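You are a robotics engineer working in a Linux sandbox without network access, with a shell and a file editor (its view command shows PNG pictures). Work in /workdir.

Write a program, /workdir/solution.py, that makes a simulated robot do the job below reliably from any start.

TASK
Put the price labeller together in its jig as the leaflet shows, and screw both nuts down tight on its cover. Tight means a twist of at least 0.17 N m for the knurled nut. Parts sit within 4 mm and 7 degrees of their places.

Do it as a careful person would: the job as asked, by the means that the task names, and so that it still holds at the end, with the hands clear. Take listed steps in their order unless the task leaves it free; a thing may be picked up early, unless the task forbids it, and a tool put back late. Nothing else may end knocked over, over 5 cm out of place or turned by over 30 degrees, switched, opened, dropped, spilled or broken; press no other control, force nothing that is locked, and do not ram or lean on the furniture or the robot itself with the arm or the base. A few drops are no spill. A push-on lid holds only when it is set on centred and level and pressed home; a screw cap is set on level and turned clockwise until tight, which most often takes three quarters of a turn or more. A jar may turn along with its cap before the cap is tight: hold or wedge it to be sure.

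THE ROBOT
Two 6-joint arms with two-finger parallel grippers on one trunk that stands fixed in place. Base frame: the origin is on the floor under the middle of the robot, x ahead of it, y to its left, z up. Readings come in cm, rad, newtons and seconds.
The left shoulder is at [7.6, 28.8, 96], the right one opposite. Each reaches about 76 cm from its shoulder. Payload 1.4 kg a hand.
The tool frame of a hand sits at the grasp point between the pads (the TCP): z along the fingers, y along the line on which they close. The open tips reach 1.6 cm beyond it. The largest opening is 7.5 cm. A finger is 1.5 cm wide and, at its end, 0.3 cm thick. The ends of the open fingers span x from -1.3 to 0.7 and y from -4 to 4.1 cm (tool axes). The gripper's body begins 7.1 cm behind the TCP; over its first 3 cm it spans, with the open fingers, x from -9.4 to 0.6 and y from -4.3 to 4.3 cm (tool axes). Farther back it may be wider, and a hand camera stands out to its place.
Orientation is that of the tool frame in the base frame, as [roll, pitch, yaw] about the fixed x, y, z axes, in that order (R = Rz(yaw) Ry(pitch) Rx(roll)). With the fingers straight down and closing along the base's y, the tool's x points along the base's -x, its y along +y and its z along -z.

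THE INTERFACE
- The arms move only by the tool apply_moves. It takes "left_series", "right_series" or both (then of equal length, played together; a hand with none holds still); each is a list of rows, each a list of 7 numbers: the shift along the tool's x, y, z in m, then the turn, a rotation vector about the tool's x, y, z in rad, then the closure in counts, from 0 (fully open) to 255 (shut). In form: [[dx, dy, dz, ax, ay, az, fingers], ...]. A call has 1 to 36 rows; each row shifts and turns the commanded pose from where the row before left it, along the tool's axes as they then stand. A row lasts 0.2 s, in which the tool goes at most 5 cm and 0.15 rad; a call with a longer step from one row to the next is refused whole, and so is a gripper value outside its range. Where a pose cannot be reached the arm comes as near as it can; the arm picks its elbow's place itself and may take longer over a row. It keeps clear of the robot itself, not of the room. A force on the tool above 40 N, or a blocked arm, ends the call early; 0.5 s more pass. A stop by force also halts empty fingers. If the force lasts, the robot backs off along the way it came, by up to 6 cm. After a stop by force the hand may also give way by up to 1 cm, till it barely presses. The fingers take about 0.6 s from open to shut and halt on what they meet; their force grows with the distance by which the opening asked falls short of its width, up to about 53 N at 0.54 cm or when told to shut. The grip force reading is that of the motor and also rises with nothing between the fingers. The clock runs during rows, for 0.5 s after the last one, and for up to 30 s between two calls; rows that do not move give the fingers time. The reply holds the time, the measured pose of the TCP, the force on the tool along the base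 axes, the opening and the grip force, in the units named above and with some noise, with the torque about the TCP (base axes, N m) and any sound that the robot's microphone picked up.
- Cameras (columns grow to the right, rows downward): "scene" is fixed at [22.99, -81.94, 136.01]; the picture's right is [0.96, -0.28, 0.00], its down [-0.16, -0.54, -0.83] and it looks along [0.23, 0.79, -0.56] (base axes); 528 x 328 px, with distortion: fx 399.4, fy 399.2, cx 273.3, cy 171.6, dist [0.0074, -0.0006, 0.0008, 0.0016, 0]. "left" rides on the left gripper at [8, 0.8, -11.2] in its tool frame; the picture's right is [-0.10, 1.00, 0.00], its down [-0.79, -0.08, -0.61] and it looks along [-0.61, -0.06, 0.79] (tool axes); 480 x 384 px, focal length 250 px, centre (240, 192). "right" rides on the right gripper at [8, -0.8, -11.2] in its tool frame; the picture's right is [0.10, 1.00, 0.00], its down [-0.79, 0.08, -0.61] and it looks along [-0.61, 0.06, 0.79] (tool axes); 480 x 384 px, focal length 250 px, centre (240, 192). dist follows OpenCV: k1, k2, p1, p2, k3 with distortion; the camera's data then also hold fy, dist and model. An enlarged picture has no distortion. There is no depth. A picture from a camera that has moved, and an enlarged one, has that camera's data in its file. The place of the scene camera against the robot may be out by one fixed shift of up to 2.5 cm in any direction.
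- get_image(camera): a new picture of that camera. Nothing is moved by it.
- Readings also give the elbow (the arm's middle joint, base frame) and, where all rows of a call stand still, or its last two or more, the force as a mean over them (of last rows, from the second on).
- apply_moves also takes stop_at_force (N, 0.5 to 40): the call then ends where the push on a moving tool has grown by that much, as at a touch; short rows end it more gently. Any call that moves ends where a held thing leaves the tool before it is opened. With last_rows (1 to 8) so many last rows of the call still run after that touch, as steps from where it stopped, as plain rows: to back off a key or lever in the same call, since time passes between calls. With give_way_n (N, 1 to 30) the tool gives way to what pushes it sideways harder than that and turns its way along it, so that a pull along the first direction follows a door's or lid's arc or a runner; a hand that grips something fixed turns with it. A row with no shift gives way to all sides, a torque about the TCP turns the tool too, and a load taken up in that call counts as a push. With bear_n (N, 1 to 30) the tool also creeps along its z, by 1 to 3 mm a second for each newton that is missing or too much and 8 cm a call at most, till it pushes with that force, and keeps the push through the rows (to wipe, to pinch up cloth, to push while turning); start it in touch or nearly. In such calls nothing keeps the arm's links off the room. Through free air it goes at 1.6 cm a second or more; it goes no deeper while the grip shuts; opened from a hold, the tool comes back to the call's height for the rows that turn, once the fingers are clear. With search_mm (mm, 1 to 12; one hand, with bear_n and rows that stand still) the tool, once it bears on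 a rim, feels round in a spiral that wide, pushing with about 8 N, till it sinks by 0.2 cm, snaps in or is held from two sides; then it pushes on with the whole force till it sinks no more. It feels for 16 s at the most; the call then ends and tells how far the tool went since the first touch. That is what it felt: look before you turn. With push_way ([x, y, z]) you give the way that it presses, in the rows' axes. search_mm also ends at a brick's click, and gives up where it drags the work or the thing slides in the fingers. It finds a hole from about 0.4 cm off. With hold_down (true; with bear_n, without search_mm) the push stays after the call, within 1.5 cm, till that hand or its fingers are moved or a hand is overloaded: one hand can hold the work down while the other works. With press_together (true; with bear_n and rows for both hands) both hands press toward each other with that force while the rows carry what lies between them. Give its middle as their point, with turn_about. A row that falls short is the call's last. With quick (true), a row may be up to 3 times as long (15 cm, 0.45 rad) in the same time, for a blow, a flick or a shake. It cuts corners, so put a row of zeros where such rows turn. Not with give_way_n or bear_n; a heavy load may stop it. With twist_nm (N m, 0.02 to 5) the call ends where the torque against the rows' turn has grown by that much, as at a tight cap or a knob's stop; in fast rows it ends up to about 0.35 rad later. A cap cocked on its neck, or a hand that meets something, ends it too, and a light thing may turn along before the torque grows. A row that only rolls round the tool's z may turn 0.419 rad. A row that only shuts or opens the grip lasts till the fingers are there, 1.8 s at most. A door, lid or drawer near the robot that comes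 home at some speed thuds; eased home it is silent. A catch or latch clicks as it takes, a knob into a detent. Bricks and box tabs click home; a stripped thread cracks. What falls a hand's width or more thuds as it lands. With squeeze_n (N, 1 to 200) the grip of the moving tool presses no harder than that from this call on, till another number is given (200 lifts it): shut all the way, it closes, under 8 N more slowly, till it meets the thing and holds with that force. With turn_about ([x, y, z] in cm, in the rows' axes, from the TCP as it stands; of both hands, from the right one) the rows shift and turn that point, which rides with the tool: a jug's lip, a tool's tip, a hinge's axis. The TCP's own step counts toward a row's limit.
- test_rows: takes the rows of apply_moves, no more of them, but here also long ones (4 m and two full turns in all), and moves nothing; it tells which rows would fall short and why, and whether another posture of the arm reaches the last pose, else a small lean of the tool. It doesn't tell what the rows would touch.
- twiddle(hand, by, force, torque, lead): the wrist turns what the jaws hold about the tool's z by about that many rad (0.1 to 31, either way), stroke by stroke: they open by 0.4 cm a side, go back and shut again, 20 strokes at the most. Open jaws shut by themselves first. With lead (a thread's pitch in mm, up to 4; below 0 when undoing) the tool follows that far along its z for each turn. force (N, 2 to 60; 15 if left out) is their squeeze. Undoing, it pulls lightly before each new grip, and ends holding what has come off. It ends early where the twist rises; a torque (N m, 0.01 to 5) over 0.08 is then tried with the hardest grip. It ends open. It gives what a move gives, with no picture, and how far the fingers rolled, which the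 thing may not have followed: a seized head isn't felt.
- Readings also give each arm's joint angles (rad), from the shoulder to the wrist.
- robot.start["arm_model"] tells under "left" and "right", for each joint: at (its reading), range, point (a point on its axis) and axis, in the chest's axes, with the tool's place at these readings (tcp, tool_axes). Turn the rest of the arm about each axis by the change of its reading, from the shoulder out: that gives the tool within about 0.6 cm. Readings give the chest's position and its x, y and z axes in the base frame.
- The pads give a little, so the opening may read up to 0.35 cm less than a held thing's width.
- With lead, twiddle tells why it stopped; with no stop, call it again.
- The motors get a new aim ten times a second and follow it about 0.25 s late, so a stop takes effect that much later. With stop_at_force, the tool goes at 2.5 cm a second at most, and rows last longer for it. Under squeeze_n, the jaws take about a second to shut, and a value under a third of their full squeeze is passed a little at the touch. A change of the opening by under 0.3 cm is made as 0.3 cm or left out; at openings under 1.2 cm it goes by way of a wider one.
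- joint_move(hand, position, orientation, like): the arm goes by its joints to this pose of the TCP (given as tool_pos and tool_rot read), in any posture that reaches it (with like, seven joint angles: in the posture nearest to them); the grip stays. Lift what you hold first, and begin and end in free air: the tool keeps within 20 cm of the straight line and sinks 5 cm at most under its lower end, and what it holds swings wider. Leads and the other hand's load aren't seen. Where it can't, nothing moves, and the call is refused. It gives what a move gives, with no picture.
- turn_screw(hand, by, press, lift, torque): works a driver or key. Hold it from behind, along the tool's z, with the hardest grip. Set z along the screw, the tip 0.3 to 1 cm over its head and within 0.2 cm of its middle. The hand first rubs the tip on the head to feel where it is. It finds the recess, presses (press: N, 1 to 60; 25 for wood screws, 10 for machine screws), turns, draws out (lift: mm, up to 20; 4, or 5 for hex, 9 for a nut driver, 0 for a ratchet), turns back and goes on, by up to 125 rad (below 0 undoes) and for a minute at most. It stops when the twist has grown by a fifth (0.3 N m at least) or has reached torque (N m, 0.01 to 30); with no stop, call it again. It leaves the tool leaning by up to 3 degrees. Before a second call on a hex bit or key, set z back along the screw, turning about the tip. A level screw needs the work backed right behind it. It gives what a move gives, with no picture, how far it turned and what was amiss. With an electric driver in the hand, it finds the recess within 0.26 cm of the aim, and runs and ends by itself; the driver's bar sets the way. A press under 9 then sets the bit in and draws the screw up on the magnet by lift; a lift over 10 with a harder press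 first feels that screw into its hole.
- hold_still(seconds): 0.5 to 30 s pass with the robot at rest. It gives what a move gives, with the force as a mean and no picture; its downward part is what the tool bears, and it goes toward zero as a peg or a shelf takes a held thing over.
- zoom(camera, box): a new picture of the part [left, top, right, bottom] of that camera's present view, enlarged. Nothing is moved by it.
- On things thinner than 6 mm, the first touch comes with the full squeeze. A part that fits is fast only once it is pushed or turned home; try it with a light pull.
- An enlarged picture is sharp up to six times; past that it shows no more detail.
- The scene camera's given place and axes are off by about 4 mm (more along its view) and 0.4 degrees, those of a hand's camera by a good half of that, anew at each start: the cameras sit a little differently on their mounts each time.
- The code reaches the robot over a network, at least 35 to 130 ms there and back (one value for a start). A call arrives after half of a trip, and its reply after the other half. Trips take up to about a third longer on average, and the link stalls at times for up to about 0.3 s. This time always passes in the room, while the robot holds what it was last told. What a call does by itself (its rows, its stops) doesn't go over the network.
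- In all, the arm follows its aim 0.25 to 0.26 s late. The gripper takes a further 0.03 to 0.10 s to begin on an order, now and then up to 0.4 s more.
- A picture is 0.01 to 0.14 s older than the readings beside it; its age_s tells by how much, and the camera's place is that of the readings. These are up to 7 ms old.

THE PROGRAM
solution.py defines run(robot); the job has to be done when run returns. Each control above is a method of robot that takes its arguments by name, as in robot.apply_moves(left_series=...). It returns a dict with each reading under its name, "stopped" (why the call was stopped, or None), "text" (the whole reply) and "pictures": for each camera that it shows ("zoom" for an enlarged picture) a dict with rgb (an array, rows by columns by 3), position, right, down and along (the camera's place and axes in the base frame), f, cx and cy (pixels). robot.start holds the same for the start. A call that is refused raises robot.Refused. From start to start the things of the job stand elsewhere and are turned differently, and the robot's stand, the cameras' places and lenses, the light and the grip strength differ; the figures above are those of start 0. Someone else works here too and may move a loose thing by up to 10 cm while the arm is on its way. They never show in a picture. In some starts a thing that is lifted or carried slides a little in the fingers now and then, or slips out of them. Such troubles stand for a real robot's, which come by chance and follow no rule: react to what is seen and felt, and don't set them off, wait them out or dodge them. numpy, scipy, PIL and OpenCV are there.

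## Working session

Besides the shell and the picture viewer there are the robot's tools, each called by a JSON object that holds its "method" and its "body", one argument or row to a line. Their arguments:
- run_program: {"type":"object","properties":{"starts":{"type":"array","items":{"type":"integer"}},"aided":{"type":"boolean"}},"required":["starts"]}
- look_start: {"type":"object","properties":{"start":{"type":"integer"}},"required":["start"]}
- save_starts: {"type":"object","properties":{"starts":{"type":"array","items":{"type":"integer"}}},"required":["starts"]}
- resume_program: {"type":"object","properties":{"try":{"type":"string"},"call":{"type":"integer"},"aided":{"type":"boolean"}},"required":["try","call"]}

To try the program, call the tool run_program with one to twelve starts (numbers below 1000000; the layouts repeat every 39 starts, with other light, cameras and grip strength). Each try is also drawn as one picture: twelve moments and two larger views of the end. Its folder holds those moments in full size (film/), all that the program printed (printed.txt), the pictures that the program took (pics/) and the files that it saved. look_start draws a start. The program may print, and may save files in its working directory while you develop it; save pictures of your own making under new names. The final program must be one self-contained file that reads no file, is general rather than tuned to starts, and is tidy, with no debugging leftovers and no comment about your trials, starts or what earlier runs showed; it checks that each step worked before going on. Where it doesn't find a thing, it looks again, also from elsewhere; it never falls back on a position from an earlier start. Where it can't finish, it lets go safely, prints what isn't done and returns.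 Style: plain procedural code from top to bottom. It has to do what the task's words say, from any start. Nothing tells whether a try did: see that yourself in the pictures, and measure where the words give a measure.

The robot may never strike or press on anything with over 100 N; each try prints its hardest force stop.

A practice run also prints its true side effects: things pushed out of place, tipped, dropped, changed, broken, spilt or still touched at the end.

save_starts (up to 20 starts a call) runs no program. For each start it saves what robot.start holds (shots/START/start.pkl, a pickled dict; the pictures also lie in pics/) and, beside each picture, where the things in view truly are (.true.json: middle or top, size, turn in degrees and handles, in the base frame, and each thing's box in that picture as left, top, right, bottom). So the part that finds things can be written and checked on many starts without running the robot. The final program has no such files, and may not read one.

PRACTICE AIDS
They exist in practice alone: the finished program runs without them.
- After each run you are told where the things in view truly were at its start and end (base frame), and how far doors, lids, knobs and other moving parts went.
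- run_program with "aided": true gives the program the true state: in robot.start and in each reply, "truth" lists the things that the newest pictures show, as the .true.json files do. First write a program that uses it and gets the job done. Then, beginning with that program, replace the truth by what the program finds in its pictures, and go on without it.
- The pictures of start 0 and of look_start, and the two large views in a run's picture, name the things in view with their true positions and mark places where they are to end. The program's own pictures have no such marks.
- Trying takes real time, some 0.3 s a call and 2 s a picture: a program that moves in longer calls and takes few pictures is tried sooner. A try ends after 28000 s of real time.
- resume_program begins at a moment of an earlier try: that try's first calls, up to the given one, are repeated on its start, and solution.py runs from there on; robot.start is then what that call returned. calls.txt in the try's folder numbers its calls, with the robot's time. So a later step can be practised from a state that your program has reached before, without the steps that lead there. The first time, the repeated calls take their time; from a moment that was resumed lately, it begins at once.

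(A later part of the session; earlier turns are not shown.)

```bash
cd /workdir && cat src/e_jig.py src/y_scene.py src/g_plan.py
```

```text
# ---------------------------------------------------------------- finding the jig, and learning the arms' errors from it

def top_view(view, corner, size, height, per_cm):
    """The picture as seen from above on a level plane (rows along x), and which of it the camera sees."""
    x, y = np.meshgrid(*(start + (np.arange(int(span * per_cm)) + 0.5) / per_cm for start, span in zip(corner, size)),
                       indexing="ij")
    points = np.dstack([x, y, 0 * x + height])
    pixels = project(view, points)
    return sample(view["smooth"], pixels), in_picture(view, pixels, 1) & (sample(view["free"], pixels) > 0.99)


def is_orange(rgb):
    red, green, blue = np.moveaxis(rgb, -1, 0)
    return (red > 50) & (green < 0.68 * red) & (blue < 0.5 * red)


def filled(corners, pose, half, per_cm):
    """A square mask, half cm each way, of an outline at a pose."""
    mask = np.zeros((2 * int(half * per_cm) + 1,) * 2, np.float32)
    points = (corners @ pose[:2, :2].T + pose[:2, 3]) * per_cm + int(half * per_cm)
    return cv2.fillPoly(mask, [np.rint(points[:, ::-1] * 16).astype(np.int32)], 1, shift=4)


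def guess_jig(view):
    """Where the picture shows the case's orange outline on a dark plate."""
    corner, per_cm = np.array([10.0, -55.0]), 2
    rgb, seen = top_view(view, corner, (90, 110), TABLE + 2, per_cm)
    orange = (is_orange(rgb) & seen).astype(np.float32)
    dark = ((rgb.max(2) < 0.7 * np.median(rgb.max(2)[seen])) & seen).astype(np.float32) * (1 - orange)
    best = (0, None)
    for yaw in np.radians(np.arange(-180, 180, 8)):
        case = filled(OUTLINE, flat(0, 0, 0, yaw), 16, per_cm)
        plate = filled(rectangle(-7, 7, -14, 14), flat(0, 0, 0, yaw), 16, per_cm) - case
        match = (cv2.filter2D(orange, -1, case / case.sum()) * cv2.filter2D(dark, -1, plate / plate.sum()))
        at = np.unravel_index(match.argmax(), match.shape)
        best = max(best, (match[at], flat(*(corner + (np.array(at) + 0.5) / per_cm), TABLE, yaw)), key=lambda b: b[0])
    return best[1] if best[0] > 0.15 else None


def pose_facing(arm, target, yaw, pitch, distance, ahead=0.28):
    """The tool pose that has the target at this distance from the camera, in the free part of the picture."""
    rotation = hand_turn(yaw, pitch)
    seen = arm["mount"][:3, 3] * (1, 0, 1) + distance * np.array([-np.sin(ahead), 0, np.cos(ahead)])
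    return frame(target - rotation @ seen, rotation)


def bearing(arm, point):
    return np.arctan2(point[1] - arm["base"][1], point[0] - arm["base"][0])


def viewpoint(arm, target, distance, aside=0.0, pitch=0.0):
    """The reachable pose that comes nearest to facing the target in this way."""
    options = [(abs(more) + 0.6 * abs(less * aside) + abs(np.log(farther)), more, less, farther)
               for more in np.arange(0, 0.95, 0.07) for less in (0, 0.25, 0.5, 0.75, 1) for farther in (1, 1.15, 1.35, 0.87)]
    for _, more, less, farther in sorted(options):
        pose = pose_facing(arm, target, bearing(arm, target) + aside * (1 - less), pitch + more, distance * farther)
        if pose[2, 3] > TABLE + 8 and reachable(arm, pose, 0.08) and room_for_hand(arm, pose) > 0.9:
            return pose
    return None


def case_corners(jig):
    return carry(jig, [(x, y, z) for x, y in OUTLINE for z in (1, 5)])


def sight_case(arm, jig, doubt, shape=CASE):
    """Where the case is by this arm's reckoning, from a new picture. Doubt is the camera's error in rad."""
    view = look(arm, case_corners(jig), 8 + 250 * doubt)
    eye = view["pose"][:3, 3]
    distance = np.linalg.norm(eye - jig[:3, 3])
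    for share in (1, 0.4, 2):
        spread = share * doubt * np.repeat([12, 1], 3)
        pose, score, _ = fit_shape(shape, jig, [view], spread, 1.5 * share * doubt * distance, eye)
        pose, score, count = fit_shape(shape, pose, [view], np.repeat([0.4, 0.02], 3), 0.4)
        if score > 0.62 and count > 200:
            arm["sightings"].append((arm["angles"].copy(), inverse(pose) @ view["pose"]))
            return pose
    return None


def park(arm):
    swing(arm, frame(arm["base"] + (19, 13 * arm["side"], 4), hand_turn(0.5 * arm["side"], 0.1)))
    arm["parked"] = True


def find_jig(arm):
    """Look over the table until the case shows."""
    for x, y, aside in ((48, 0, 0.5), (48, -12, 0.0), (48, 12, 0.7), (58, 0, 0.3), (38, 0, 0.3)):
        swing(arm, viewpoint(arm, np.array([x, y * -arm["side"], TABLE]), 40, aside * arm["side"]))
        view = look(arm)
        guess = guess_jig(view)
        if guess is not None:
            pose = fit_shape(CASE, guess, [view], [1.5, 1.5, 1.5, 0.06, 0.06, 0.06], 2.0)[0]
            pose = sight_case(arm, pose, 0.02)
            if pose is not None:
                return flat(*pose[:2, 3], TABLE, heading(pose))
    return None


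def learn_errors(arm, jig, anchored):
    """Look at the case from all round. Gives the jig's pose, or None if too few of the looks fitted."""
    jig = calibrate(arm, jig, anchored)
    middle = carry(jig, (0, 0, 2))
    for distance, aside, pitch in ((32, 0.4, 0.1), (30, -0.3, 0), (27, -1.2, 0), (25, -1.7, -0.1), (36, -0.8, 0.5),
                                   (34, 0, 0.8), (34, 0.7, 0.55), (25, 1.5, 0), (24, 0.6, -0.1), (26, 0.1, 0.45)):
        pose = viewpoint(arm, middle, distance, aside * arm["side"], pitch)
        if pose is not None and not swing(arm, pose):
            if sight_case(arm, jig, 0.05 / len(arm["sightings"]) ** 0.8) is not None:
                jig = calibrate(arm, jig, anchored)
    return jig if len(arm["sightings"]) > 5 else None


def sight_fingers(arm):
    """Set the tool's frame on the fingertips as the camera sees them."""
    shape = fingertips_shape(arm["width"])
    view = dict(look(arm, carry(tool(arm), shape["points"])), blockers=[])
    pose, score, _ = fit_shape(shape, tool(arm), [view], [0.12, 0.12, 0.12, 1e-4, 1e-4, 1e-4], 0.3)
    if score > 0.6:
        arm["pads"] += (inverse(tool(arm)) @ pose)[:3, 3]

# ---------------------------------------------------------------- the job

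SEATS = (("print head", flat(*POCKET, FLOOR - 0.02)), ("ink roller", flat(*ROLLER_PIN, FLOOR)),
         ("feed wheel", flat(*WHEEL_PIN, FLOOR)), ("lever", flat(*LEVER_PIN, FLOOR)), ("spring", flat(*CRADLE, 2.65)),
         ("label roll", flat(*HUB, FLOOR)), ("cover", flat(0, 0, RIM)), ("nut", flat(*STUDS[0], THREAD_START)),
         ("nut", flat(*STUDS[1], THREAD_START)))


def new_scene(robot):
    things = [new_thing("shelf", box_shape(0, 17, -46, 46, 83, 89.3), np.eye(4), 0.3)]
    parts = [{"kind": kind, "shape": SHAPES[kind], "berth": 0.0, "seat": seat, "found": False, "handled": False,
              "stops": 0, "run down": False} for kind, seat in SEATS]
    return {"things": things, "arms": [new_arm(robot, name, things) for name in HANDS], "parts": parts, "guesses": []}


def furnish(scene, jig):
    """Enter the case, and keep the hands off the leaflet behind it and the goods on both sides of the table."""
    scene.update(jig=jig, case=new_thing("case", CASE, jig), leaflet=new_thing("leaflet", LEAFLET, jig @ flat(15, 0, 0), 0.6))
    scene["things"][1:] = [scene["case"], scene["leaflet"], new_thing("goods", box_shape(8, 40, 50, 80, 0, 21), jig, 0.5),
                           new_thing("goods", box_shape(6, 40, -80, -45, 0, 9), jig, 0.5)]


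def get_bearings(scene):
    """Find the jig, and learn from it how each arm's readings err."""
    for arm in scene["arms"]:
        park(arm)
    for arm in scene["arms"]:
        own = find_jig(take_turn(scene, arm))
        if own is None:
            return False
        anchored = "jig" in scene
        furnish(scene, scene.get("jig", own))
        jig = learn_errors(arm, scene["jig"], anchored)
        if jig is None:
            return False
        furnish(scene, jig)
        park(arm)
        sight_fingers(arm)
    return True

# ---------------------------------------------------------------- choosing how to take a part and where to bring it

# The block that the fingers take (its pose in the part and its half sizes), heights for the fingertips over its
# underside, the squeeze in N, and how high over its seat the part first meets what guides it.
HANDLING = {kind: dict(zip(("block", "half", "tips", "squeeze", "entry"), values)) for kind, values in {
    "print head": (flat(0, 0, 0.8), (1.77, 1.175, 0.77), (0.8, 0.4), 20, 0.64),
    "ink roller": (flat(0, 0, 1.0), (0.75, 0.75, 1.0), (0.6, 0.9, 1.2), 12, 2.16),
    "feed wheel": (flat(0, 0, 1.0), (1.28, 1.28, 1.0), (0.6, 0.9, 1.2), 20, 2.16),
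    "lever": (flat(-0.33, -4.98, 0.98, -0.094), (0.55, 6.0, 0.97), (0.5, 0.95), 30, 2.16),
    "spring": (flat(0, 0, 0.6), (0.6, 2.0, 0.6), (0.2,), 15, 0.78),
    "label roll": (flat(0, 0, 1.09), (2.8, 2.8, 1.09), (0.7, 1.1, 1.5), 15, 1.98),
    "cover": (flat(1.62, 1.69, 1.87), (2.5, 2.5, 0.63), (0.22,), 45, 2.2),
    "nut": (flat(0, 0, 0.6), (1.18, 1.18, 0.6), (0.28,), 20, 0.25)}.items()}
CARRY_HEIGHT = TABLE + 9.3


def tip_pose(pitch, tip):
    """The tool's pose with its fingers astride the origin and ending so high over it."""
    rotation = hand_turn(0, pitch)
    near, far = rotation @ (0.7, 0, 1.6), rotation @ (-0.45, 0, 1.6)
    return frame((-near[0] - np.clip(0.57 - 0.65 * pitch, 0, 0.9), 0, tip - min(near[2], far[2])), rotation)


def grasps(kind, pose):
    """Ways to hold the part from above as it lies: the tool's pose in the part's frame, the width held, a cost."""
    block, half = HANDLING[kind]["block"], HANDLING[kind]["half"]
    axes, found = np.eye(3), []
    for k, up in [(k, sign * axes[k]) for k in range(3) for sign in (1, -1)]:
        if (pose @ block)[2, :3] @ up < 0.6 or half[k] > 3:
            continue
        standing = up[2] > 0
        closing = [sign * axes[j] for j in range(3) for sign in (1, -1) if j != k and half[j] < 3]
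        if kind in ROUND or kind == "cover":
            closing = [axes[1]] if standing else [axes[1], -axes[1]]
        for across in closing:
            hold = block @ frame(-half[k] * up, np.c_[np.cross(across, up), across, up])
            for rank, tip in enumerate(HANDLING[kind]["tips"] if standing else (half[k] - 0.45, half[k] - 0.28)):
                found += [{"pose": hold @ tip_pose(pitch, tip), "width": 2 * abs(across @ half), "standing": standing,
                           "cost": 0.12 * rank} for pitch in np.radians(np.arange(-28, 60, 7))]
    return found


@functools.lru_cache(maxsize=None)
def symmetries(kind):
    """Moves of a part in its own frame that leave it as it was."""
    if kind in ROUND:
        return [flat(0, 0, 0, yaw) for yaw in np.radians(np.arange(0, 360, 10))]
    if kind == "spring":
        return [spun(kind, (0, roll, 0)) @ flat(0, 0, 0, yaw) for roll in (0, 0.2, -0.2, 0.4, -0.4) for yaw in (0, np.pi)]
    return [np.eye(4)]


def on_boss(grasp):
    """The cover's round boss can be held from any side."""
    boss = HANDLING["cover"]["block"]
    return [dict(grasp, pose=boss @ flat(0, 0, 0, yaw) @ inverse(boss) @ grasp["pose"])
            for yaw in np.radians(np.arange(0, 360, 10))]


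def lifted(pose):
    return shifted(pose, max(2.5, CARRY_HEIGHT - pose[2, 3]) * UP)


def strain(arm, pose):
    """How awkward a pose is for the arm, with the way up from it; infinite where it is out of reach."""
    if pose[2, 2] > -0.25 or not reachable(arm, pose, 0.06) or not reachable(arm, lifted(pose), 0.03):
        return np.inf
    angles = angles_for(arm, pose)
    return (0.7 * abs(np.arcsin(pose[2, 0]) + 0.12) + abs(pose[2, 1]) + 0.1 * abs(angles[5]) + 0.2 * abs(angles[4])
            + 1.2 * max(0.0, 1.05 - angles[2]) + 2 * max(0.0, 0.2 - slack(arm, angles)))


def way_in(pose):
    """The steepest direction in which a part slides between the fingers."""
    return unit(UP - pose[2, 1] * pose[:3, 1])


def crowding(things, pose, opening):
    """How tight it is for the hand at and over this pose; infinite where it would touch something."""
    hand = hand_shape(round(opening, 1))
    gap = room(things, hand, pose)
    for rise in (1.2, 3.5, 7.0):
        if gap > 0.09:
            gap = min(gap, room(things, hand, shifted(pose, rise * way_in(pose))))
    return 2.5 * max(0.0, 0.45 - gap) if gap > 0.09 else np.inf


def best_hold(arm, things, poses, grasp, margins, limit=np.inf):
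    """Of the part's poses, the one at which this grasp costs least: (cost, pose, opening of the fingers)."""
    best = (limit, None, None)
    costs = [strain(arm, pose @ grasp["pose"]) for pose in poses]
    for k in np.argsort(costs):
        for rank, margin in enumerate(margins):
            if costs[k] + 0.5 * rank < best[0]:
                cost = costs[k] + 0.5 * rank + crowding(things, poses[k] @ grasp["pose"], grasp["width"] + margin)
                if cost < best[0]:
                    best = (cost, poses[k], grasp["width"] + margin)
    return best if best[1] is not None else (np.inf, None, None)


def alike_poses(kind, pose):
    return [pose @ symmetry for symmetry in symmetries(kind)] if pose[2, 2] > 0.6 else [pose]


def holds_at(scene, part, pose, picking):
    """Every way for either arm to hold the part at this pose, the cheapest first."""
    kind = part["kind"]
    things = scene["things"] if picking else others(scene["things"], part)
    choices = grasps(kind, pose)
    if kind == "cover":
        choices = [turned for grasp in choices for turned in on_boss(grasp)]
    found = []
    for arm in scene["arms"]:
        for grasp in choices:
            cost, at, opening = best_hold(arm, things, alike_poses(kind, pose), grasp, (1.2, 0.7) if picking else (0.6,))
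            if at is not None:
                if kind == "spring" and not picking:
                    cost += 4 * max(0.0, -np.arcsin(grasp["pose"][2, 0]) - 0.3)
                found.append({"arm": arm, "grasp": grasp, "pose": at,
                              "opening": opening, "cost": cost + grasp["cost"]})
    return sorted(found, key=lambda hold: hold["cost"])


def set_down_turns(kind, pose):
    """Orientations in which to put a part down so that it comes to lie better: (cost, as held, as it settles)."""
    if lean(pose) < 0.9:
        return [(0.0, np.eye(3), np.eye(3))]
    axes = [unit(np.cross(pose[:3, 2], UP))]
    if lean(pose) > 2.2:
        axes = [sign * pose[:3, k] for k in (0, 1) for sign in (1, -1)]
    turns = []
    for axis in axes:
        whole = lean(pose) if lean(pose) < 2.2 else lean(pose) - np.pi / 2
        turns += [(2 * short, turn(axis * (whole - short)) @ pose[:3, :3], turn(axis * whole) @ pose[:3, :3])
                  for short in (0.0, 0.15, 0.28, 0.4)]
    return turns


def laid(things, kind, spot, rotation, gap):
    """The pose in which a part turned this way hangs so far over the spot."""
    pose = frame(rotation=rotation)
    lowest = carry(pose, SHAPES[kind]["points"])[:, 2].min()
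    return shifted(pose, np.r_[spot[:2] - middle_of(kind, pose)[:2], support(things, spot) + gap - lowest])


def free_spots(scene, part, arms, count):
    """Places with room for the part that suit these arms, some way apart."""
    things, size = others(scene["things"], part), min(size_of(part["kind"]), 4.0)
    spots = [carry(scene["jig"], (x, y, 0)) for x in np.arange(-20, 14, 2.0) for y in np.arange(-38, 39, 2.0)]
    spots.sort(key=lambda spot: sum(abs(np.linalg.norm((spot - arm["base"])[:2]) - 38) for arm in arms)
               + 0.1 * np.linalg.norm(spot - part["pose"][:3, 3]))
    pad, chosen = box_shape(-size - 1, size + 1, -size - 1, size + 1, 0, 0.6), []
    for spot in spots:
        level = {support(things, corner) for corner in around(spot, size + 1)}
        if (len(level) == 1 and spot[0] > 25 and all(np.linalg.norm(spot - other) > 5 for other in chosen)
                and room(things, pad, flat(*spot[:2], level.pop() + 0.3)) > 0.2):
            chosen.append(spot)
            if len(chosen) == count:
                break
    return chosen


def varied(holds, count):
    """The cheapest holds, with no two of them nearly the same."""
    chosen = []
    for hold in holds:
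        if len(chosen) < count and all(
                np.linalg.norm(difference(hold["grasp"]["pose"], other["grasp"]["pose"])[3:]) > 0.2 for other in chosen):
            chosen.append(hold)
    return chosen


def plan_halfway(scene, part, picks, places):
    """The best way to put the part down where it can be taken better."""
    kind, things = part["kind"], others(scene["things"], part)
    best = {"cost": np.inf}
    lying = lean(part["pose"]) > 0.9
    for first in scene["arms"]:
        takes = varied([hold for hold in picks if hold["arm"] is first], 24 if lying else 6)
        for second in scene["arms"]:
            gives = varied([hold for hold in places if hold["arm"] is second], 5)
            for spot in free_spots(scene, part, (first, second), 5) if takes and (gives or not places) else []:
                for yaw in np.radians([0] if kind in ROUND and not lying else np.arange(0, 360, 20)):
                    for extra, held, settled in set_down_turns(kind, part["pose"]):
                        spin = turn(yaw * UP)
                        down, rest = laid(things, kind, spot, spin @ held, 0.1), laid(things, kind, spot, spin @ settled, 0)
                        best = cheaper_halfway(best, part, things, (down, rest, extra), takes, gives)
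    return best


def cheaper_halfway(best, part, things, stop, takes, gives):
    """The plan by way of this stop if it beats the best one so far, else that one."""
    kind, (down, rest, extra) = part["kind"], stop
    least = gives[0]["cost"] if gives else 0.0
    if takes[0]["cost"] + extra + least >= best["cost"] or room(things, part["shape"], shifted(rest, 0.7 * UP)) < 0.6:
        return best
    downs = alike_poses(kind, down) if lean(part["pose"]) < 0.9 else [shifted(down, k * UP) for k in (0, 0.5, 1)]
    first = (best["cost"] - extra - least, None, None)
    for take in takes:
        cost, at, _ = best_hold(take["arm"], things, downs, take["grasp"], (0.8,), first[0] - take["cost"])
        first = (cost + take["cost"], take, at) if at is not None else first
    if first[1] is None:
        return best
    second = 4.0
    for give in gives if lean(rest) < 0.9 else []:
        second = min(second, give["cost"] + best_hold(give["arm"], things, alike_poses(kind, upright(kind, rest)),
                                                      give["grasp"], (1.2,), second - give["cost"])[0])
    cost = first[0] + extra + second
    return dict(first[1], cost=cost, goal=first[2], seats=False) if cost < best["cost"] else best


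def plan(scene, part):
    """The best way to bring the part to its seat, or nearer to that. None if it cannot be taken."""
    picks = holds_at(scene, part, part["pose"], True)
    places = holds_at(scene, part, scene["jig"] @ part["seat"], False)
    best = {"cost": np.inf}
    for pick in picks:
        for place in places:
            same = pick["arm"] is place["arm"] and np.allclose(pick["grasp"]["pose"], place["grasp"]["pose"])
            if same and pick["cost"] + place["cost"] < best["cost"]:
                best = dict(pick, cost=pick["cost"] + place["cost"], goal=place["pose"], seats=True)
    if best["cost"] > 3.0 + 0.8 * part["stops"]:
        halfway = plan_halfway(scene, part, picks, places)
        best = halfway if halfway["cost"] + 0.3 + part["stops"] < best["cost"] else best
    return best if best["cost"] < np.inf else None
```

```bash
cd /workdir && cat src/f_find.py
```

```text
# ---------------------------------------------------------------- recognising the parts

def ramp(value, low, high):
    return np.clip((value - low) / (high - low), 0, 1)


def coils(view, point):
    """How much each pixel looks like the close turns of the spring, if these are as far away as the point."""
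    per_cm = view["f"] / np.linalg.norm(point - view["pose"][:3, 3])
    light = np.log(view["smooth"].mean(2) + 25)
    brush = cv2.getStructuringElement(cv2.MORPH_ELLIPSE, (2 * int(0.19 * per_cm) + 3,) * 2)
    stripes = cv2.morphologyEx(light, cv2.MORPH_CLOSE, brush) - cv2.morphologyEx(light, cv2.MORPH_OPEN, brush)
    stripes = cv2.morphologyEx(cv2.morphologyEx(stripes, cv2.MORPH_OPEN, brush), cv2.MORPH_CLOSE, brush)
    return cv2.GaussianBlur(ramp(stripes, 0.08, 0.3), (0, 0), 0.03 * per_cm)


def colours(view, point):
    """How much each pixel looks like each colour, against the picture's own greys."""
    if "colours" not in view:
        red, green, blue = np.moveaxis(np.log(view["smooth"] + 4), 2, 0)
        warm, cool, light = red - green, blue - green, np.log(view["smooth"].mean(2) + 4)
        free = view["free"] >= min(0.99, view["free"].max())
        greys = (np.abs(warm) < 0.35) & (np.abs(cool) < 0.35) & free
        light = light - np.median(light[free])
        if greys.sum() > 500:
            warm, cool = warm - np.median(warm[greys]), cool - np.median(cool[greys])
        neutral = ramp(np.maximum(np.abs(warm), np.abs(cool)), 0.35, 0.22)
        coil = coils(view, point)
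        view["colours"] = {
            "blue": ramp(cool - warm, 0.35, 0.6) * ramp(warm, -0.05, -0.2),
            "purple": ramp(cool, 0.25, 0.45) * ramp(warm, 0.05, 0.2),
            "yellow": ramp(cool, -0.4, -0.6) * ramp(warm, 0.55, 0.42),
            "orange": ramp(warm, 0.3, 0.45) * ramp(cool, -0.2, -0.4),
            "brown": ramp(warm - cool, 0.1, 0.3), "pale": neutral * ramp(light, -0.15, 0.1),
            "dark": neutral * ramp(light, -0.3, -0.6), "grey": neutral * ramp(light, 0.05, -0.25),
            "coil": coil * neutral, "plain": 1 - coil}
    return view["colours"]


def plan_layers(view, middle, half, per_cm):
    """Edges (by direction) and colours as seen from above, at a few heights over the table."""
    layers = []
    for height in TABLE + 0.4 + 0.8 * np.arange(4):
        steps = (np.arange(2 * int(half * per_cm) + 1) - int(half * per_cm)) / per_cm
        x, y = np.meshgrid(middle[0] + steps, middle[1] + steps, indexing="ij")
        pixels = project(view, np.dstack([x, y, 0 * x + height]))
        soft = cv2.GaussianBlur(view["smooth"], (0, 0), 0.3 * view["f"] / per_cm / (view["pose"][2, 3] - TABLE))
        seen = (in_picture(view, pixels, 3) & (sample(view["free"], pixels) > 0.99)).astype(np.float32)
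        rgb = sample(soft, pixels)
        down, across = np.gradient(rgb, axis=(0, 1))
        change = np.array([np.linalg.norm(np.cos(angle) * down + np.sin(angle) * across, axis=2)
                           for angle in np.arange(8) * np.pi / 8], np.float32)
        change = np.maximum(change - 0.7 * np.roll(change, 4, axis=0), 0)
        edges = ndimage.grey_dilation(change / (change + 0.035 * rgb.max(2) + 1.5), size=(1, 2, 2)) * 0.6 \
            + 0.4 * change / (change + 0.035 * rgb.max(2) + 1.5)
        maps = {**dict(enumerate(edges)), **{name: sample(image, pixels) for name, image in colours(view, middle).items()}}
        layers.append({"height": height, "maps": {key: (image - 0.2) * seen + 0.2 for key, image in maps.items()}})
    return layers


def gathered(layers, eye, middle, points, keys, per_cm, reach):
    """The mean of the named maps at the points, for every shift of up to so many pixels."""
    total, size = 0.0, len(layers[0]["maps"][0])
    for point, key in zip(points, keys):
        layer = layers[int(np.clip(round((point[2] - layers[0]["height"]) / 0.8), 0, len(layers) - 1))]
        on_layer = point + (point - eye) * (layer["height"] - point[2]) / (point[2] - eye[2])
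        row, column = np.clip(np.rint((on_layer - middle)[:2] * per_cm).astype(int) + size // 2 - reach,
                              0, size - 2 * reach - 1)
        total = total + layer["maps"][key][row:row + 2 * reach + 1, column:column + 2 * reach + 1]
    return total / len(points)


def match(layers, view, shape, poses, middle, half, per_cm):
    """For each pose, the level shift that fits the picture best: (score, shifted pose), the best first."""
    eye, reach, found = view["pose"][:3, 3], int(half * per_cm), []
    for pose in poses:
        score = np.ones((2 * reach + 1,) * 2, np.float32)
        for name, points in shape["paint"].items():
            score *= gathered(layers, eye, middle, carry(pose, points), [name] * len(points), per_cm, reach) ** 0.7
        if score.max() < 0.4:
            continue
        if "rod" not in shape:
            own_eye = carry(inverse(pose), eye)
            points, tangents = outline(shape, own_eye)
            some = np.flatnonzero(~hidden(points, own_eye, shape["solids"]))
            some = some[np.linspace(0, len(some) - 1, min(len(some), 60)).astype(int)]
            points = carry(pose, points[some])
            normals = np.cross(points - eye, tangents[some] @ pose[:3, :3].T)
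            keys = np.rint(np.arctan2(normals[:, 1], normals[:, 0]) * 8 / np.pi).astype(int) % 8
            score *= gathered(layers, eye, middle, points, keys, per_cm, reach) / 0.7
        row, column = np.unravel_index(score.argmax(), score.shape)
        found.append((score.max(), shifted(pose, np.array([row - reach, column - reach, 0]) / per_cm)))
    return sorted(found, key=lambda entry: -entry[0])


def middle_of(kind, pose):
    points = SHAPES[kind]["points"]
    return carry(pose, (points.min(0) + points.max(0)) / 2)


def size_of(kind):
    return np.linalg.norm(np.ptp(SHAPES[kind]["points"], axis=0)[:2]) / 2


def resting_poses(kind, middle):
    """The ways in which the part may lie on this point."""
    ways = {"print head": [((0, 0, 0), 24)] + [(way, 12) for way in ((1.57, 0, 0), (-1.57, 0, 0), (0, 1.57, 0),
                                                                     (0, -1.57, 0), (0, 2.93, 0))],
            "lever": [((0, angle, 0), 72) for angle in (0, np.pi, 1.57, -1.57)],
            "cover": [((0, 0, 0), 120)], "spring": [((0, 0, 0), 24), ((0.3, 0, 0), 24)],
            "nut": [((0, 0, 0), 1), ((0.7, 0, 0), 8), ((1.57, 0, 0), 12)]}
    poses = []
    for way, count in ways.get(kind, [((0, 0, 0), 1), ((1.57, 0, 0), 12)]):
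        for yaw in np.arange(count) * 2 * np.pi / count:
            pose = flat(0, 0, 0, yaw) @ frame(rotation=turn(way))
            lowest = carry(pose, SHAPES[kind]["points"])[:, 2].min()
            poses.append(shifted(pose, np.r_[(middle - middle_of(kind, pose))[:2], middle[2] - lowest]))
    return poses


def guesses(view, kinds, middle, half, per_cm=5):
    """Rough poses of parts of these kinds within so far of the point: (score, kind, pose)."""
    layers = plan_layers(view, middle, half + max(map(size_of, kinds)) + 2, per_cm)
    return [(score, kind, pose) for kind in kinds
            for score, pose in match(layers, view, SHAPES[kind], resting_poses(kind, middle), middle, half, per_cm)]


def fit_part(kind, pose, views, spread, reach, blockers=(), axes=np.eye(3), pivot=None):
    """The part's pose in the views, and how well its edges bear it out."""
    shape, middle = SHAPES[kind], middle_of(kind, pose)
    if "rod" in shape:
        views = [dict(view, smooth=np.dstack([colours(view, middle)["coil"] * 150] * 3)) for view in views]
    pose, score, count = fit_shape(shape, pose, views, spread, reach, middle if pivot is None else pivot, blockers, axes)
    return pose, score * (count > 12)


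def coloured(kind, pose, views, blockers):
    """How well the colours in the views bear out the part at this pose."""
    score = 1.0
    for name, points in SHAPES[kind]["paint"].items():
        points, shares = carry(pose, points), []
        for view in views:
            pixels = project(view, points)
            shown = in_picture(view, pixels) & ~hidden(points, view["pose"][:3, 3], view["blockers"] + list(blockers), 0.1)
            shares += list(sample(colours(view, middle_of(kind, pose))[name], pixels[None])[0][shown])
        score *= min(1.0, 2 * np.mean(shares)) if shares else 1.0
    return score


def wire_edges(eye):
    """The contour of the spring's wire that the eye sees, with weights: the end turns count more, and one more turn
    at either end counts against."""
    radius, wire, eye = 0.52, 0.08, eye - 0.6 * UP
    angle = np.linspace(-15 * np.pi, 15 * np.pi, 255)
    rise = COIL_PITCH / (2 * np.pi)
    middles = np.c_[radius * np.cos(angle), rise * angle, -radius * np.sin(angle)]
    tangents = unit(np.c_[-radius * np.sin(angle), rise + 0 * angle, -radius * np.cos(angle)])
    sides = np.cross(tangents, unit(eye - middles))
    points = np.vstack([middles + wire * unit(sides), middles - wire * unit(sides)])
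    weights = np.tile(np.array([1, 2.5, 0, -2.5])[np.searchsorted((11, 13, 13.2), np.abs(angle) / np.pi)], 2)
    steps = np.arange(-2.4, 2.4, 0.04)
    x, y, z = np.moveaxis(points[:, None] + unit(eye - points)[:, None] * steps[:, None], 2, 0)
    off, out = wrapped(y - rise * np.arctan2(-z, x), COIL_PITCH), np.hypot(x, z) - radius
    within = np.abs(y - off) < 6.5 * COIL_PITCH
    covered = np.where(weights < 0, (within & (out < wire + 0.05)).any(1),
                       (within & (np.hypot(out, off) < 0.85 * wire) & (steps > 0.1)).any(1))
    keep = ~covered & np.tile(np.linalg.norm(sides, axis=1) > 0.5, 2)
    return points[keep] + 0.6 * UP, np.tile(tangents, (2, 1))[keep], weights[keep]


def edge_maps(view, per_cm):
    """How strong the picture's edges are, across each of twelve directions."""
    soft = cv2.GaussianBlur(view["smooth"], (0, 0), max(0.3, 0.018 * per_cm))
    down, across = np.gradient(soft, axis=(0, 1))
    change = np.array([np.linalg.norm(np.cos(angle) * across + np.sin(angle) * down, axis=2)
                       for angle in np.arange(12) * np.pi / 12], np.float32) * max(2, 0.06 * per_cm)
    return np.maximum(change - 0.5 * np.roll(change, 6, axis=0), 0) / (change + 0.24 * soft.max(2) + 8)


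def wire_terms(view, pose, pivot, blockers):
    """Pixels, directions and weights of the wire's contour, and how steps of the pose move the pixels."""
    eye = view["pose"][:3, 3]
    points, tangents, weights = wire_edges(carry(inverse(pose), eye))
    weights = weights * ~hidden(carry(pose, points), eye, view["blockers"] + list(blockers), 0.05)
    pixels, normals, _ = edge_terms(view, pose, points, tangents, pivot)
    moves = np.dstack([project(view, carry(nudged(pose, 0.01 * step, pivot), points)) - pixels for step in np.eye(6)])
    return (pixels, np.rint(np.arctan2(normals[:, 1], normals[:, 0]) * 12 / np.pi).astype(int) % 12,
            weights / max(60, weights[weights > 0].sum()), moves / 0.01)


def wire_scores(maps, terms, steps):
    pixels, directions, weights, moves = terms
    at = (pixels[..., None] + moves @ steps.T).astype(int)
    return weights @ maps[directions[:, None], at[:, 1].clip(0, maps.shape[1] - 1), at[:, 0].clip(0, maps.shape[2] - 1)]


def fit_coils(pose, view, spread, blockers, axes, pivot):
    """Lay the spring's wire on the picture by a random search, for each way in which it may be rolled."""
    maps = edge_maps(view, view["f"] / np.linalg.norm(pivot - view["pose"][:3, 3]))
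    random, scale, starts, found = np.random.default_rng(0), (np.kron(np.eye(2), axes) * spread).T, [], []
    for roll in np.arange(16) * np.pi / 8:
        rolled = pose @ spun("spring", (0, roll, 0))
        steps = random.standard_normal((6000, 6)) * random.choice((0.6, 1, 1.5, 2.5), (6000, 1))
        scores = wire_scores(maps, wire_terms(view, rolled, pivot, blockers), steps @ scale)
        starts += [(scores[k], rolled, steps[k]) for k in np.argsort(-scores)[:3]]
    for _, rolled, first in sorted(starts, key=lambda start: -start[0])[:24]:
        start = nudged(rolled, first @ scale, pivot)
        terms = wire_terms(view, start, pivot, blockers)
        mean, variance = np.zeros(6), np.diag(np.minimum(1, np.repeat([0.06, 0.03], 3) / spread) ** 2)
        for _ in range(6):
            steps = random.multivariate_normal(mean, variance, 250)
            scores = wire_scores(maps, terms, steps @ scale) - 0.008 * np.log1p((steps + first) ** 2).sum(1)
            best = steps[np.argsort(-scores)[:20]]
            mean, variance = best.mean(0), 1.3 * np.cov(best.T) + 0.03 * variance
        found.append((np.sort(scores)[-10:].mean(), nudged(start, mean @ scale, pivot)))
    score, best = max(found, key=lambda entry: entry[0])
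    slant = np.cross(pose[:3, 1], best[:3, 1])
    middle = middle_of("spring", pose)
    return nudged(pose, np.r_[middle_of("spring", best) - middle, slant], middle), min(1.0, 1.7 * score)


def sight_weights(view, point, along=0.1):
    """A view tells far better where a point is across its line of sight than along it."""
    sight = unit(point - view["pose"][:3, 3])
    return np.eye(3) - (1 - along) * np.outer(sight, sight)


def refine_spring(pose, views, blockers):
    """Fit the wire in each view, and meet the lines of sight to both ends. Gives score and pose."""
    middle = middle_of("spring", pose)
    fits = [fit_coils(pose, view, np.array([0.1, 0.15, 0.15, 0.08, 0.001, 0.04]), blockers,
                      upright("spring", pose)[:3, :3], middle) for view in views]
    weights = [sight_weights(view, middle, 0.05) for view in views]
    ends = [np.linalg.solve(sum(weights), sum(weight @ carry(fit[0], (0, y, 0.6)) for weight, fit in zip(weights, fits)))
            for y in (-2, 2)]
    step = np.r_[(ends[0] + ends[1]) / 2 - middle, np.cross(pose[:3, 1], unit(ends[1] - ends[0]))]
    return np.mean([fit[1] for fit in fits]), upright("spring", nudged(pose, step, middle))


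def unlike(kind, pose, other):
    """Distance and angle between two poses of a part, but for what its symmetry hides."""
    distance = np.linalg.norm(middle_of(kind, pose) - middle_of(kind, other))
    if kind in ROUND or kind == "spring":
        axis = 1 if kind == "spring" else 2
        return distance, np.arccos(min(1.0, abs(pose[:3, axis] @ other[:3, axis])))
    return distance, np.linalg.norm(difference(pose, other)[3:])


def spun(kind, vector):
    """A turn of a part about its middle, in its own frame."""
    return nudged(np.eye(4), np.r_[0, 0, 0, vector], middle_of(kind, np.eye(4)))


def upright(kind, pose):
    """Of the poses that a part's symmetry makes alike, the most upright one."""
    if kind == "spring":
        return pose @ spun(kind, (0, np.arctan2(pose[2, 0], pose[2, 2]), 0))
    if kind in ROUND:
        pose = pose @ spun(kind, (np.pi * (pose[2, 2] < 0), 0, 0))
        return pose @ spun(kind, (0, 0, np.arctan2(pose[2, 1], pose[2, 0])))
    return pose


def identify(kind, rough, views, blockers):
    """The best pose of the part near a rough one in views from two sides. Gives score and pose."""
    foot = np.r_[middle_of(kind, rough)[:2], carry(rough, SHAPES[kind]["points"])[:, 2].min()]
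    found = [entry for view in views for entry in guesses(view, [kind], foot, 2.5, 8 if size_of(kind) < 5 else 4)]
    starts = [rough]
    for _, _, pose in sorted(found, key=lambda entry: -entry[0]):
        if len(starts) < 6 and all(np.any(np.array(unlike(kind, pose, other)) > (0.5, 0.28)) for other in starts):
            starts.append(pose)
    tilt = min(0.15, 0.7 / size_of(kind))
    best = max([refine(kind, pose, views, tilt, blockers) for pose in starts], key=lambda entry: entry[0])
    if kind == "lever":
        along = unit(np.array([0.1, 1, 0]))
        alike = [best[1] @ spun(kind, np.pi * ends * UP) @ spun(kind, roll * along) for ends in (0, 1) for roll in (0, np.pi)]
        best = max([best] + [refine(kind, pose, views, tilt, blockers) for pose in alike], key=lambda entry: entry[0])
    return best


def refine(kind, pose, views, tilt, blockers):
    """Fit a rough pose to views whose places disagree a little, and meet the lines of sight. Gives score and pose."""
    pose, score = fit_part(kind, pose, views, [0.3, 0.3, 0.4, tilt, tilt, tilt], 0.7, blockers)
    for reach in (0.45, 0.2):
        middle, weights, pulls, agreed = middle_of(kind, pose), np.zeros((3, 3)), np.zeros(3), []
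        for view in views:
            weight = sight_weights(view, middle)
            single = fit_part(kind, pose, [view], [0.08, 0.2, 0.2, tilt / 8, tilt / 8, tilt / 8], reach, blockers,
                              np.linalg.eigh(weight)[1])[0]
            shift = middle_of(kind, single) - middle
            weights, pulls = weights + weight, pulls + weight @ shift
            agreed.append(dict(view, pose=shifted(view["pose"], -shift)))
        pose = fit_part(kind, pose, agreed, [0.05, 0.05, 0.05, tilt, tilt, tilt], reach, blockers)[0]
        pose = shifted(pose, np.linalg.solve(weights, pulls))
    if kind == "spring":
        return refine_spring(pose, views, blockers)
    score = np.mean([fit_part(kind, pose, [view], np.repeat([0.2, tilt / 4], 3), 0.4, blockers)[1] for view in views])
    pose = upright(kind, pose)
    return score * coloured(kind, pose, views, blockers) * (1 - 0.04 * lean(pose)), pose


def rested(things, kind, pose):
    """The pose made level and set on the table or board, where it nearly is."""
    axis = np.argmax(np.abs(pose[2, :3]))
    skew = np.cross(pose[:3, axis] * np.sign(pose[2, axis]), UP)
    if np.linalg.norm(skew) < min(0.09, 0.25 / size_of(kind)):
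        pose = nudged(pose, np.r_[0, 0, 0, skew], middle_of(kind, pose))
    points = carry(pose, SHAPES[kind]["points"])
    lowest = points[:, 2].min()
    drop = lowest - support(things, points[points[:, 2] < lowest + 0.1].mean(0))
    return shifted(pose, -drop * UP) if abs(drop) < 0.6 else pose


# ---------------------------------------------------------------- looking over the table

WINDOWS = ((6, 0), (3, 19), (20, 22), (20, 38), (3, 38), (-15, 38), (-15, 19), (-15, 0))


def around(point, half):
    return point + np.array([(x, y, z) for x in (-half, half) for y in (-half, half) for z in (-1, 1)])


def take_turn(scene, arm):
    """Get the other arm out of this one's way."""
    for other in scene["arms"]:
        if other is not arm and not other["parked"]:
            park(other)
    arm["parked"] = False
    return arm


def arm_near(scene, point):
    """The arm on the point's side of the jig, with its fingers shut so that they hide little."""
    arm = take_turn(scene, scene["arms"][int(point[1] < 0.5 * scene["jig"][1, 3])])
    if arm["closure"] < 255:
        set_fingers(arm, 0)
    return arm


def look_from(arm, target, distance, aside, pitch, half=None):
    """A picture of the surroundings of the target, or None if the arm finds no place for it."""
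    pose = viewpoint(arm, target, distance, aside, pitch)
    if pose is None or swing(arm, pose):
        return None
    return look(arm, None if half is None else around(target, half))


def find_furniture(scene):
    """Add the leaflet's stand and the two boards to the things."""
    jig = scene["jig"]
    for aside in (0, 0.4, -0.4):
        view = look_from(arm_near(scene, carry(jig, (14, -20, 0))), carry(jig, (14, 0, 1)), 42, aside, -0.15)
        fits = [fit_shape(LEAFLET, jig @ flat(18, y, 0, yaw), [view], [1.5, 2, 0.1, 0.003, 0.003, 0.07], 3)
                for y in (-4, 0, 4) for yaw in (-0.17, 0, 0.17) if view is not None]
        pose, score, _ = max(fits, key=lambda fit: fit[1], default=(None, 0, 0))
        if score > 0.75:
            put(scene["leaflet"], pose)
            break
    for shape, side in zip(BOARDS[::-1], (-1, 1)):
        middle = carry(jig, (-3, 30 * side, 0))
        for aside in (0, 0.4, -0.4):
            view = look_from(arm_near(scene, middle), middle, 42, aside, -0.15, 22)
            if view is not None:
                poses = [flat(*middle, yaw) for yaw in np.radians(np.arange(-16, 17, 2))]
                pose = match(plan_layers(view, middle, 28, 2), view, shape, poses, middle, 9, 2)[0][1]
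                pose, score, _ = fit_shape(shape, pose, [view], [0.5, 0.5, 0.1, 0.004, 0.004, 0.03], 0.8)
                if score > 0.5:
                    scene["things"].append(new_thing("board", shape, flat(*pose[:2, 3], TABLE, heading(pose))))
                    break


def windows(scene):
    """Middles of patches that cover the table around the jig."""
    middles = [carry(scene["jig"], (x, y * side - 0.1 * side, 0.4)) for side in (1, -1) for x, y in WINDOWS]
    return [np.r_[max(middle[0], 30), middle[1:]] for middle in middles]


def scan(scene, middle, kinds, aside=0.0):
    """Note what looks like a part of these kinds in the patch around this point."""
    arm = arm_near(scene, middle)
    pose = viewpoint(arm, middle, 33, aside, -0.15)
    if pose is None or swing(arm, pose):
        return
    screens = [solid for thing in scene["things"] if thing["berth"] for solid in thing["solids"]]
    for large in (False, True):
        wanted = [kind for kind in kinds if (size_of(kind) > 5) == large]
        if wanted:
            view = look(arm, around(middle, 22 if large else 11))
            scene["guesses"] += [
                guess for guess in guesses(view, wanted, middle, 12, 4 if large else 5)
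                if guess[0] > 0.5 and not hidden(middle_of(*guess[1:])[None], view["pose"][:3, 3], screens, 0.3)[0]]


def on_jig(scene, point):
    return np.all(np.abs(carry(inverse(scene["jig"]), point)[:2]) < (7.2, 14.2))


def taken(scene, part, pose):
    """Whether another part or the jig explains what was seen at this pose."""
    middle = middle_of(part["kind"], pose)
    solids = [solid for other in others(scene["parts"], part) if other["found"] for solid in other["solids"]]
    return (on_jig(scene, middle) and not part["handled"]) or clearance(middle[None], solids) < 0.1


def blockers_of(scene, part):
    """What may hide some of this part."""
    near = [other for other in others(scene["parts"], part) if other["found"]] + [scene["case"]]
    return [solid for thing in near for solid in thing["solids"]]


def sight_jig(scene, arm, more=()):
    """Where the case is by this arm's reckoning in its present posture."""
    blockers = [solid for part in scene["parts"] if part["found"] for solid in part["solids"]] + list(more)
    view = look(arm, case_corners(scene["jig"]))
    pose, score, count = fit_shape(CASE, scene["jig"], [view], np.repeat([0.15, 0.004], 3), 0.4, tool(arm)[:3, 3], blockers)
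    return pose if score > 0.5 and count > 60 else scene["jig"]


def examine(scene, part, pose):
    """Look closely from two sides for the part near this pose. Tells whether it is there, and notes how it lies."""
    kind = part["kind"]
    middle, size = middle_of(kind, pose), size_of(kind)
    arm, views = arm_near(scene, middle), []
    for aside, pitch in ((0.7, 0), (-0.7, 0.35)):
        view = look_from(arm, middle, 21 if size < 8 else 32, aside, pitch, size + 1.5)
        if view is not None and on_jig(scene, middle):
            view["pose"] = scene["jig"] @ inverse(sight_jig(scene, arm)) @ view["pose"]
        views += [] if view is None else [view]
    score, pose = identify(kind, pose, views, blockers_of(scene, part)) if views else (0, None)
    if score < 0.6 or taken(scene, part, pose):
        return False
    note(scene, part, pose if on_jig(scene, middle) else rested(scene["things"], kind, pose))
    return True


def note(scene, part, pose):
    """Enter where the part is, or that this is not known."""
    scene["things"][:] = others(scene["things"], part) + ([] if pose is None else [put(part, pose)])
    part["found"] = pose is not None


def confirm(scene, part, least):
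    """Examine the guesses for this part that score at least so much, the best first, until one is borne out."""
    kind = part["kind"]
    for _ in range(4):
        likely = [guess for guess in scene["guesses"]
                  if guess[1] == kind and guess[0] > least and not taken(scene, part, guess[2])]
        if not likely:
            break
        pose = max(likely, key=lambda guess: guess[0])[2]
        scene["guesses"] = [guess for guess in scene["guesses"] if guess[1] != kind or unlike(kind, pose, guess[2])[0] > 2]
        if examine(scene, part, pose):
            return True
    return False


def search(scene, part, near):
    """Find a part that is not where it was, beginning around this point."""
    note(scene, part, None)
    scene["guesses"] = []
    near = np.r_[near[:2], TABLE + 0.4]
    for aside in (0.0, 0.6, -0.6):
        for middle in [near] + sorted(windows(scene), key=lambda middle: np.linalg.norm(middle - near)):
            scan(scene, middle, [part["kind"]], aside)
            if confirm(scene, part, 0.75):
                return True
        if confirm(scene, part, 0.5):
            return True
    return False


def survey(scene):
    """Find the parts, those with telling colours first."""
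    for middle in windows(scene):
        scan(scene, middle, list(SHAPES))
    for part in sorted(scene["parts"], key=lambda part: part["kind"] in ("print head", "lever", "spring")):
        confirm(scene, part, 0.5)
```

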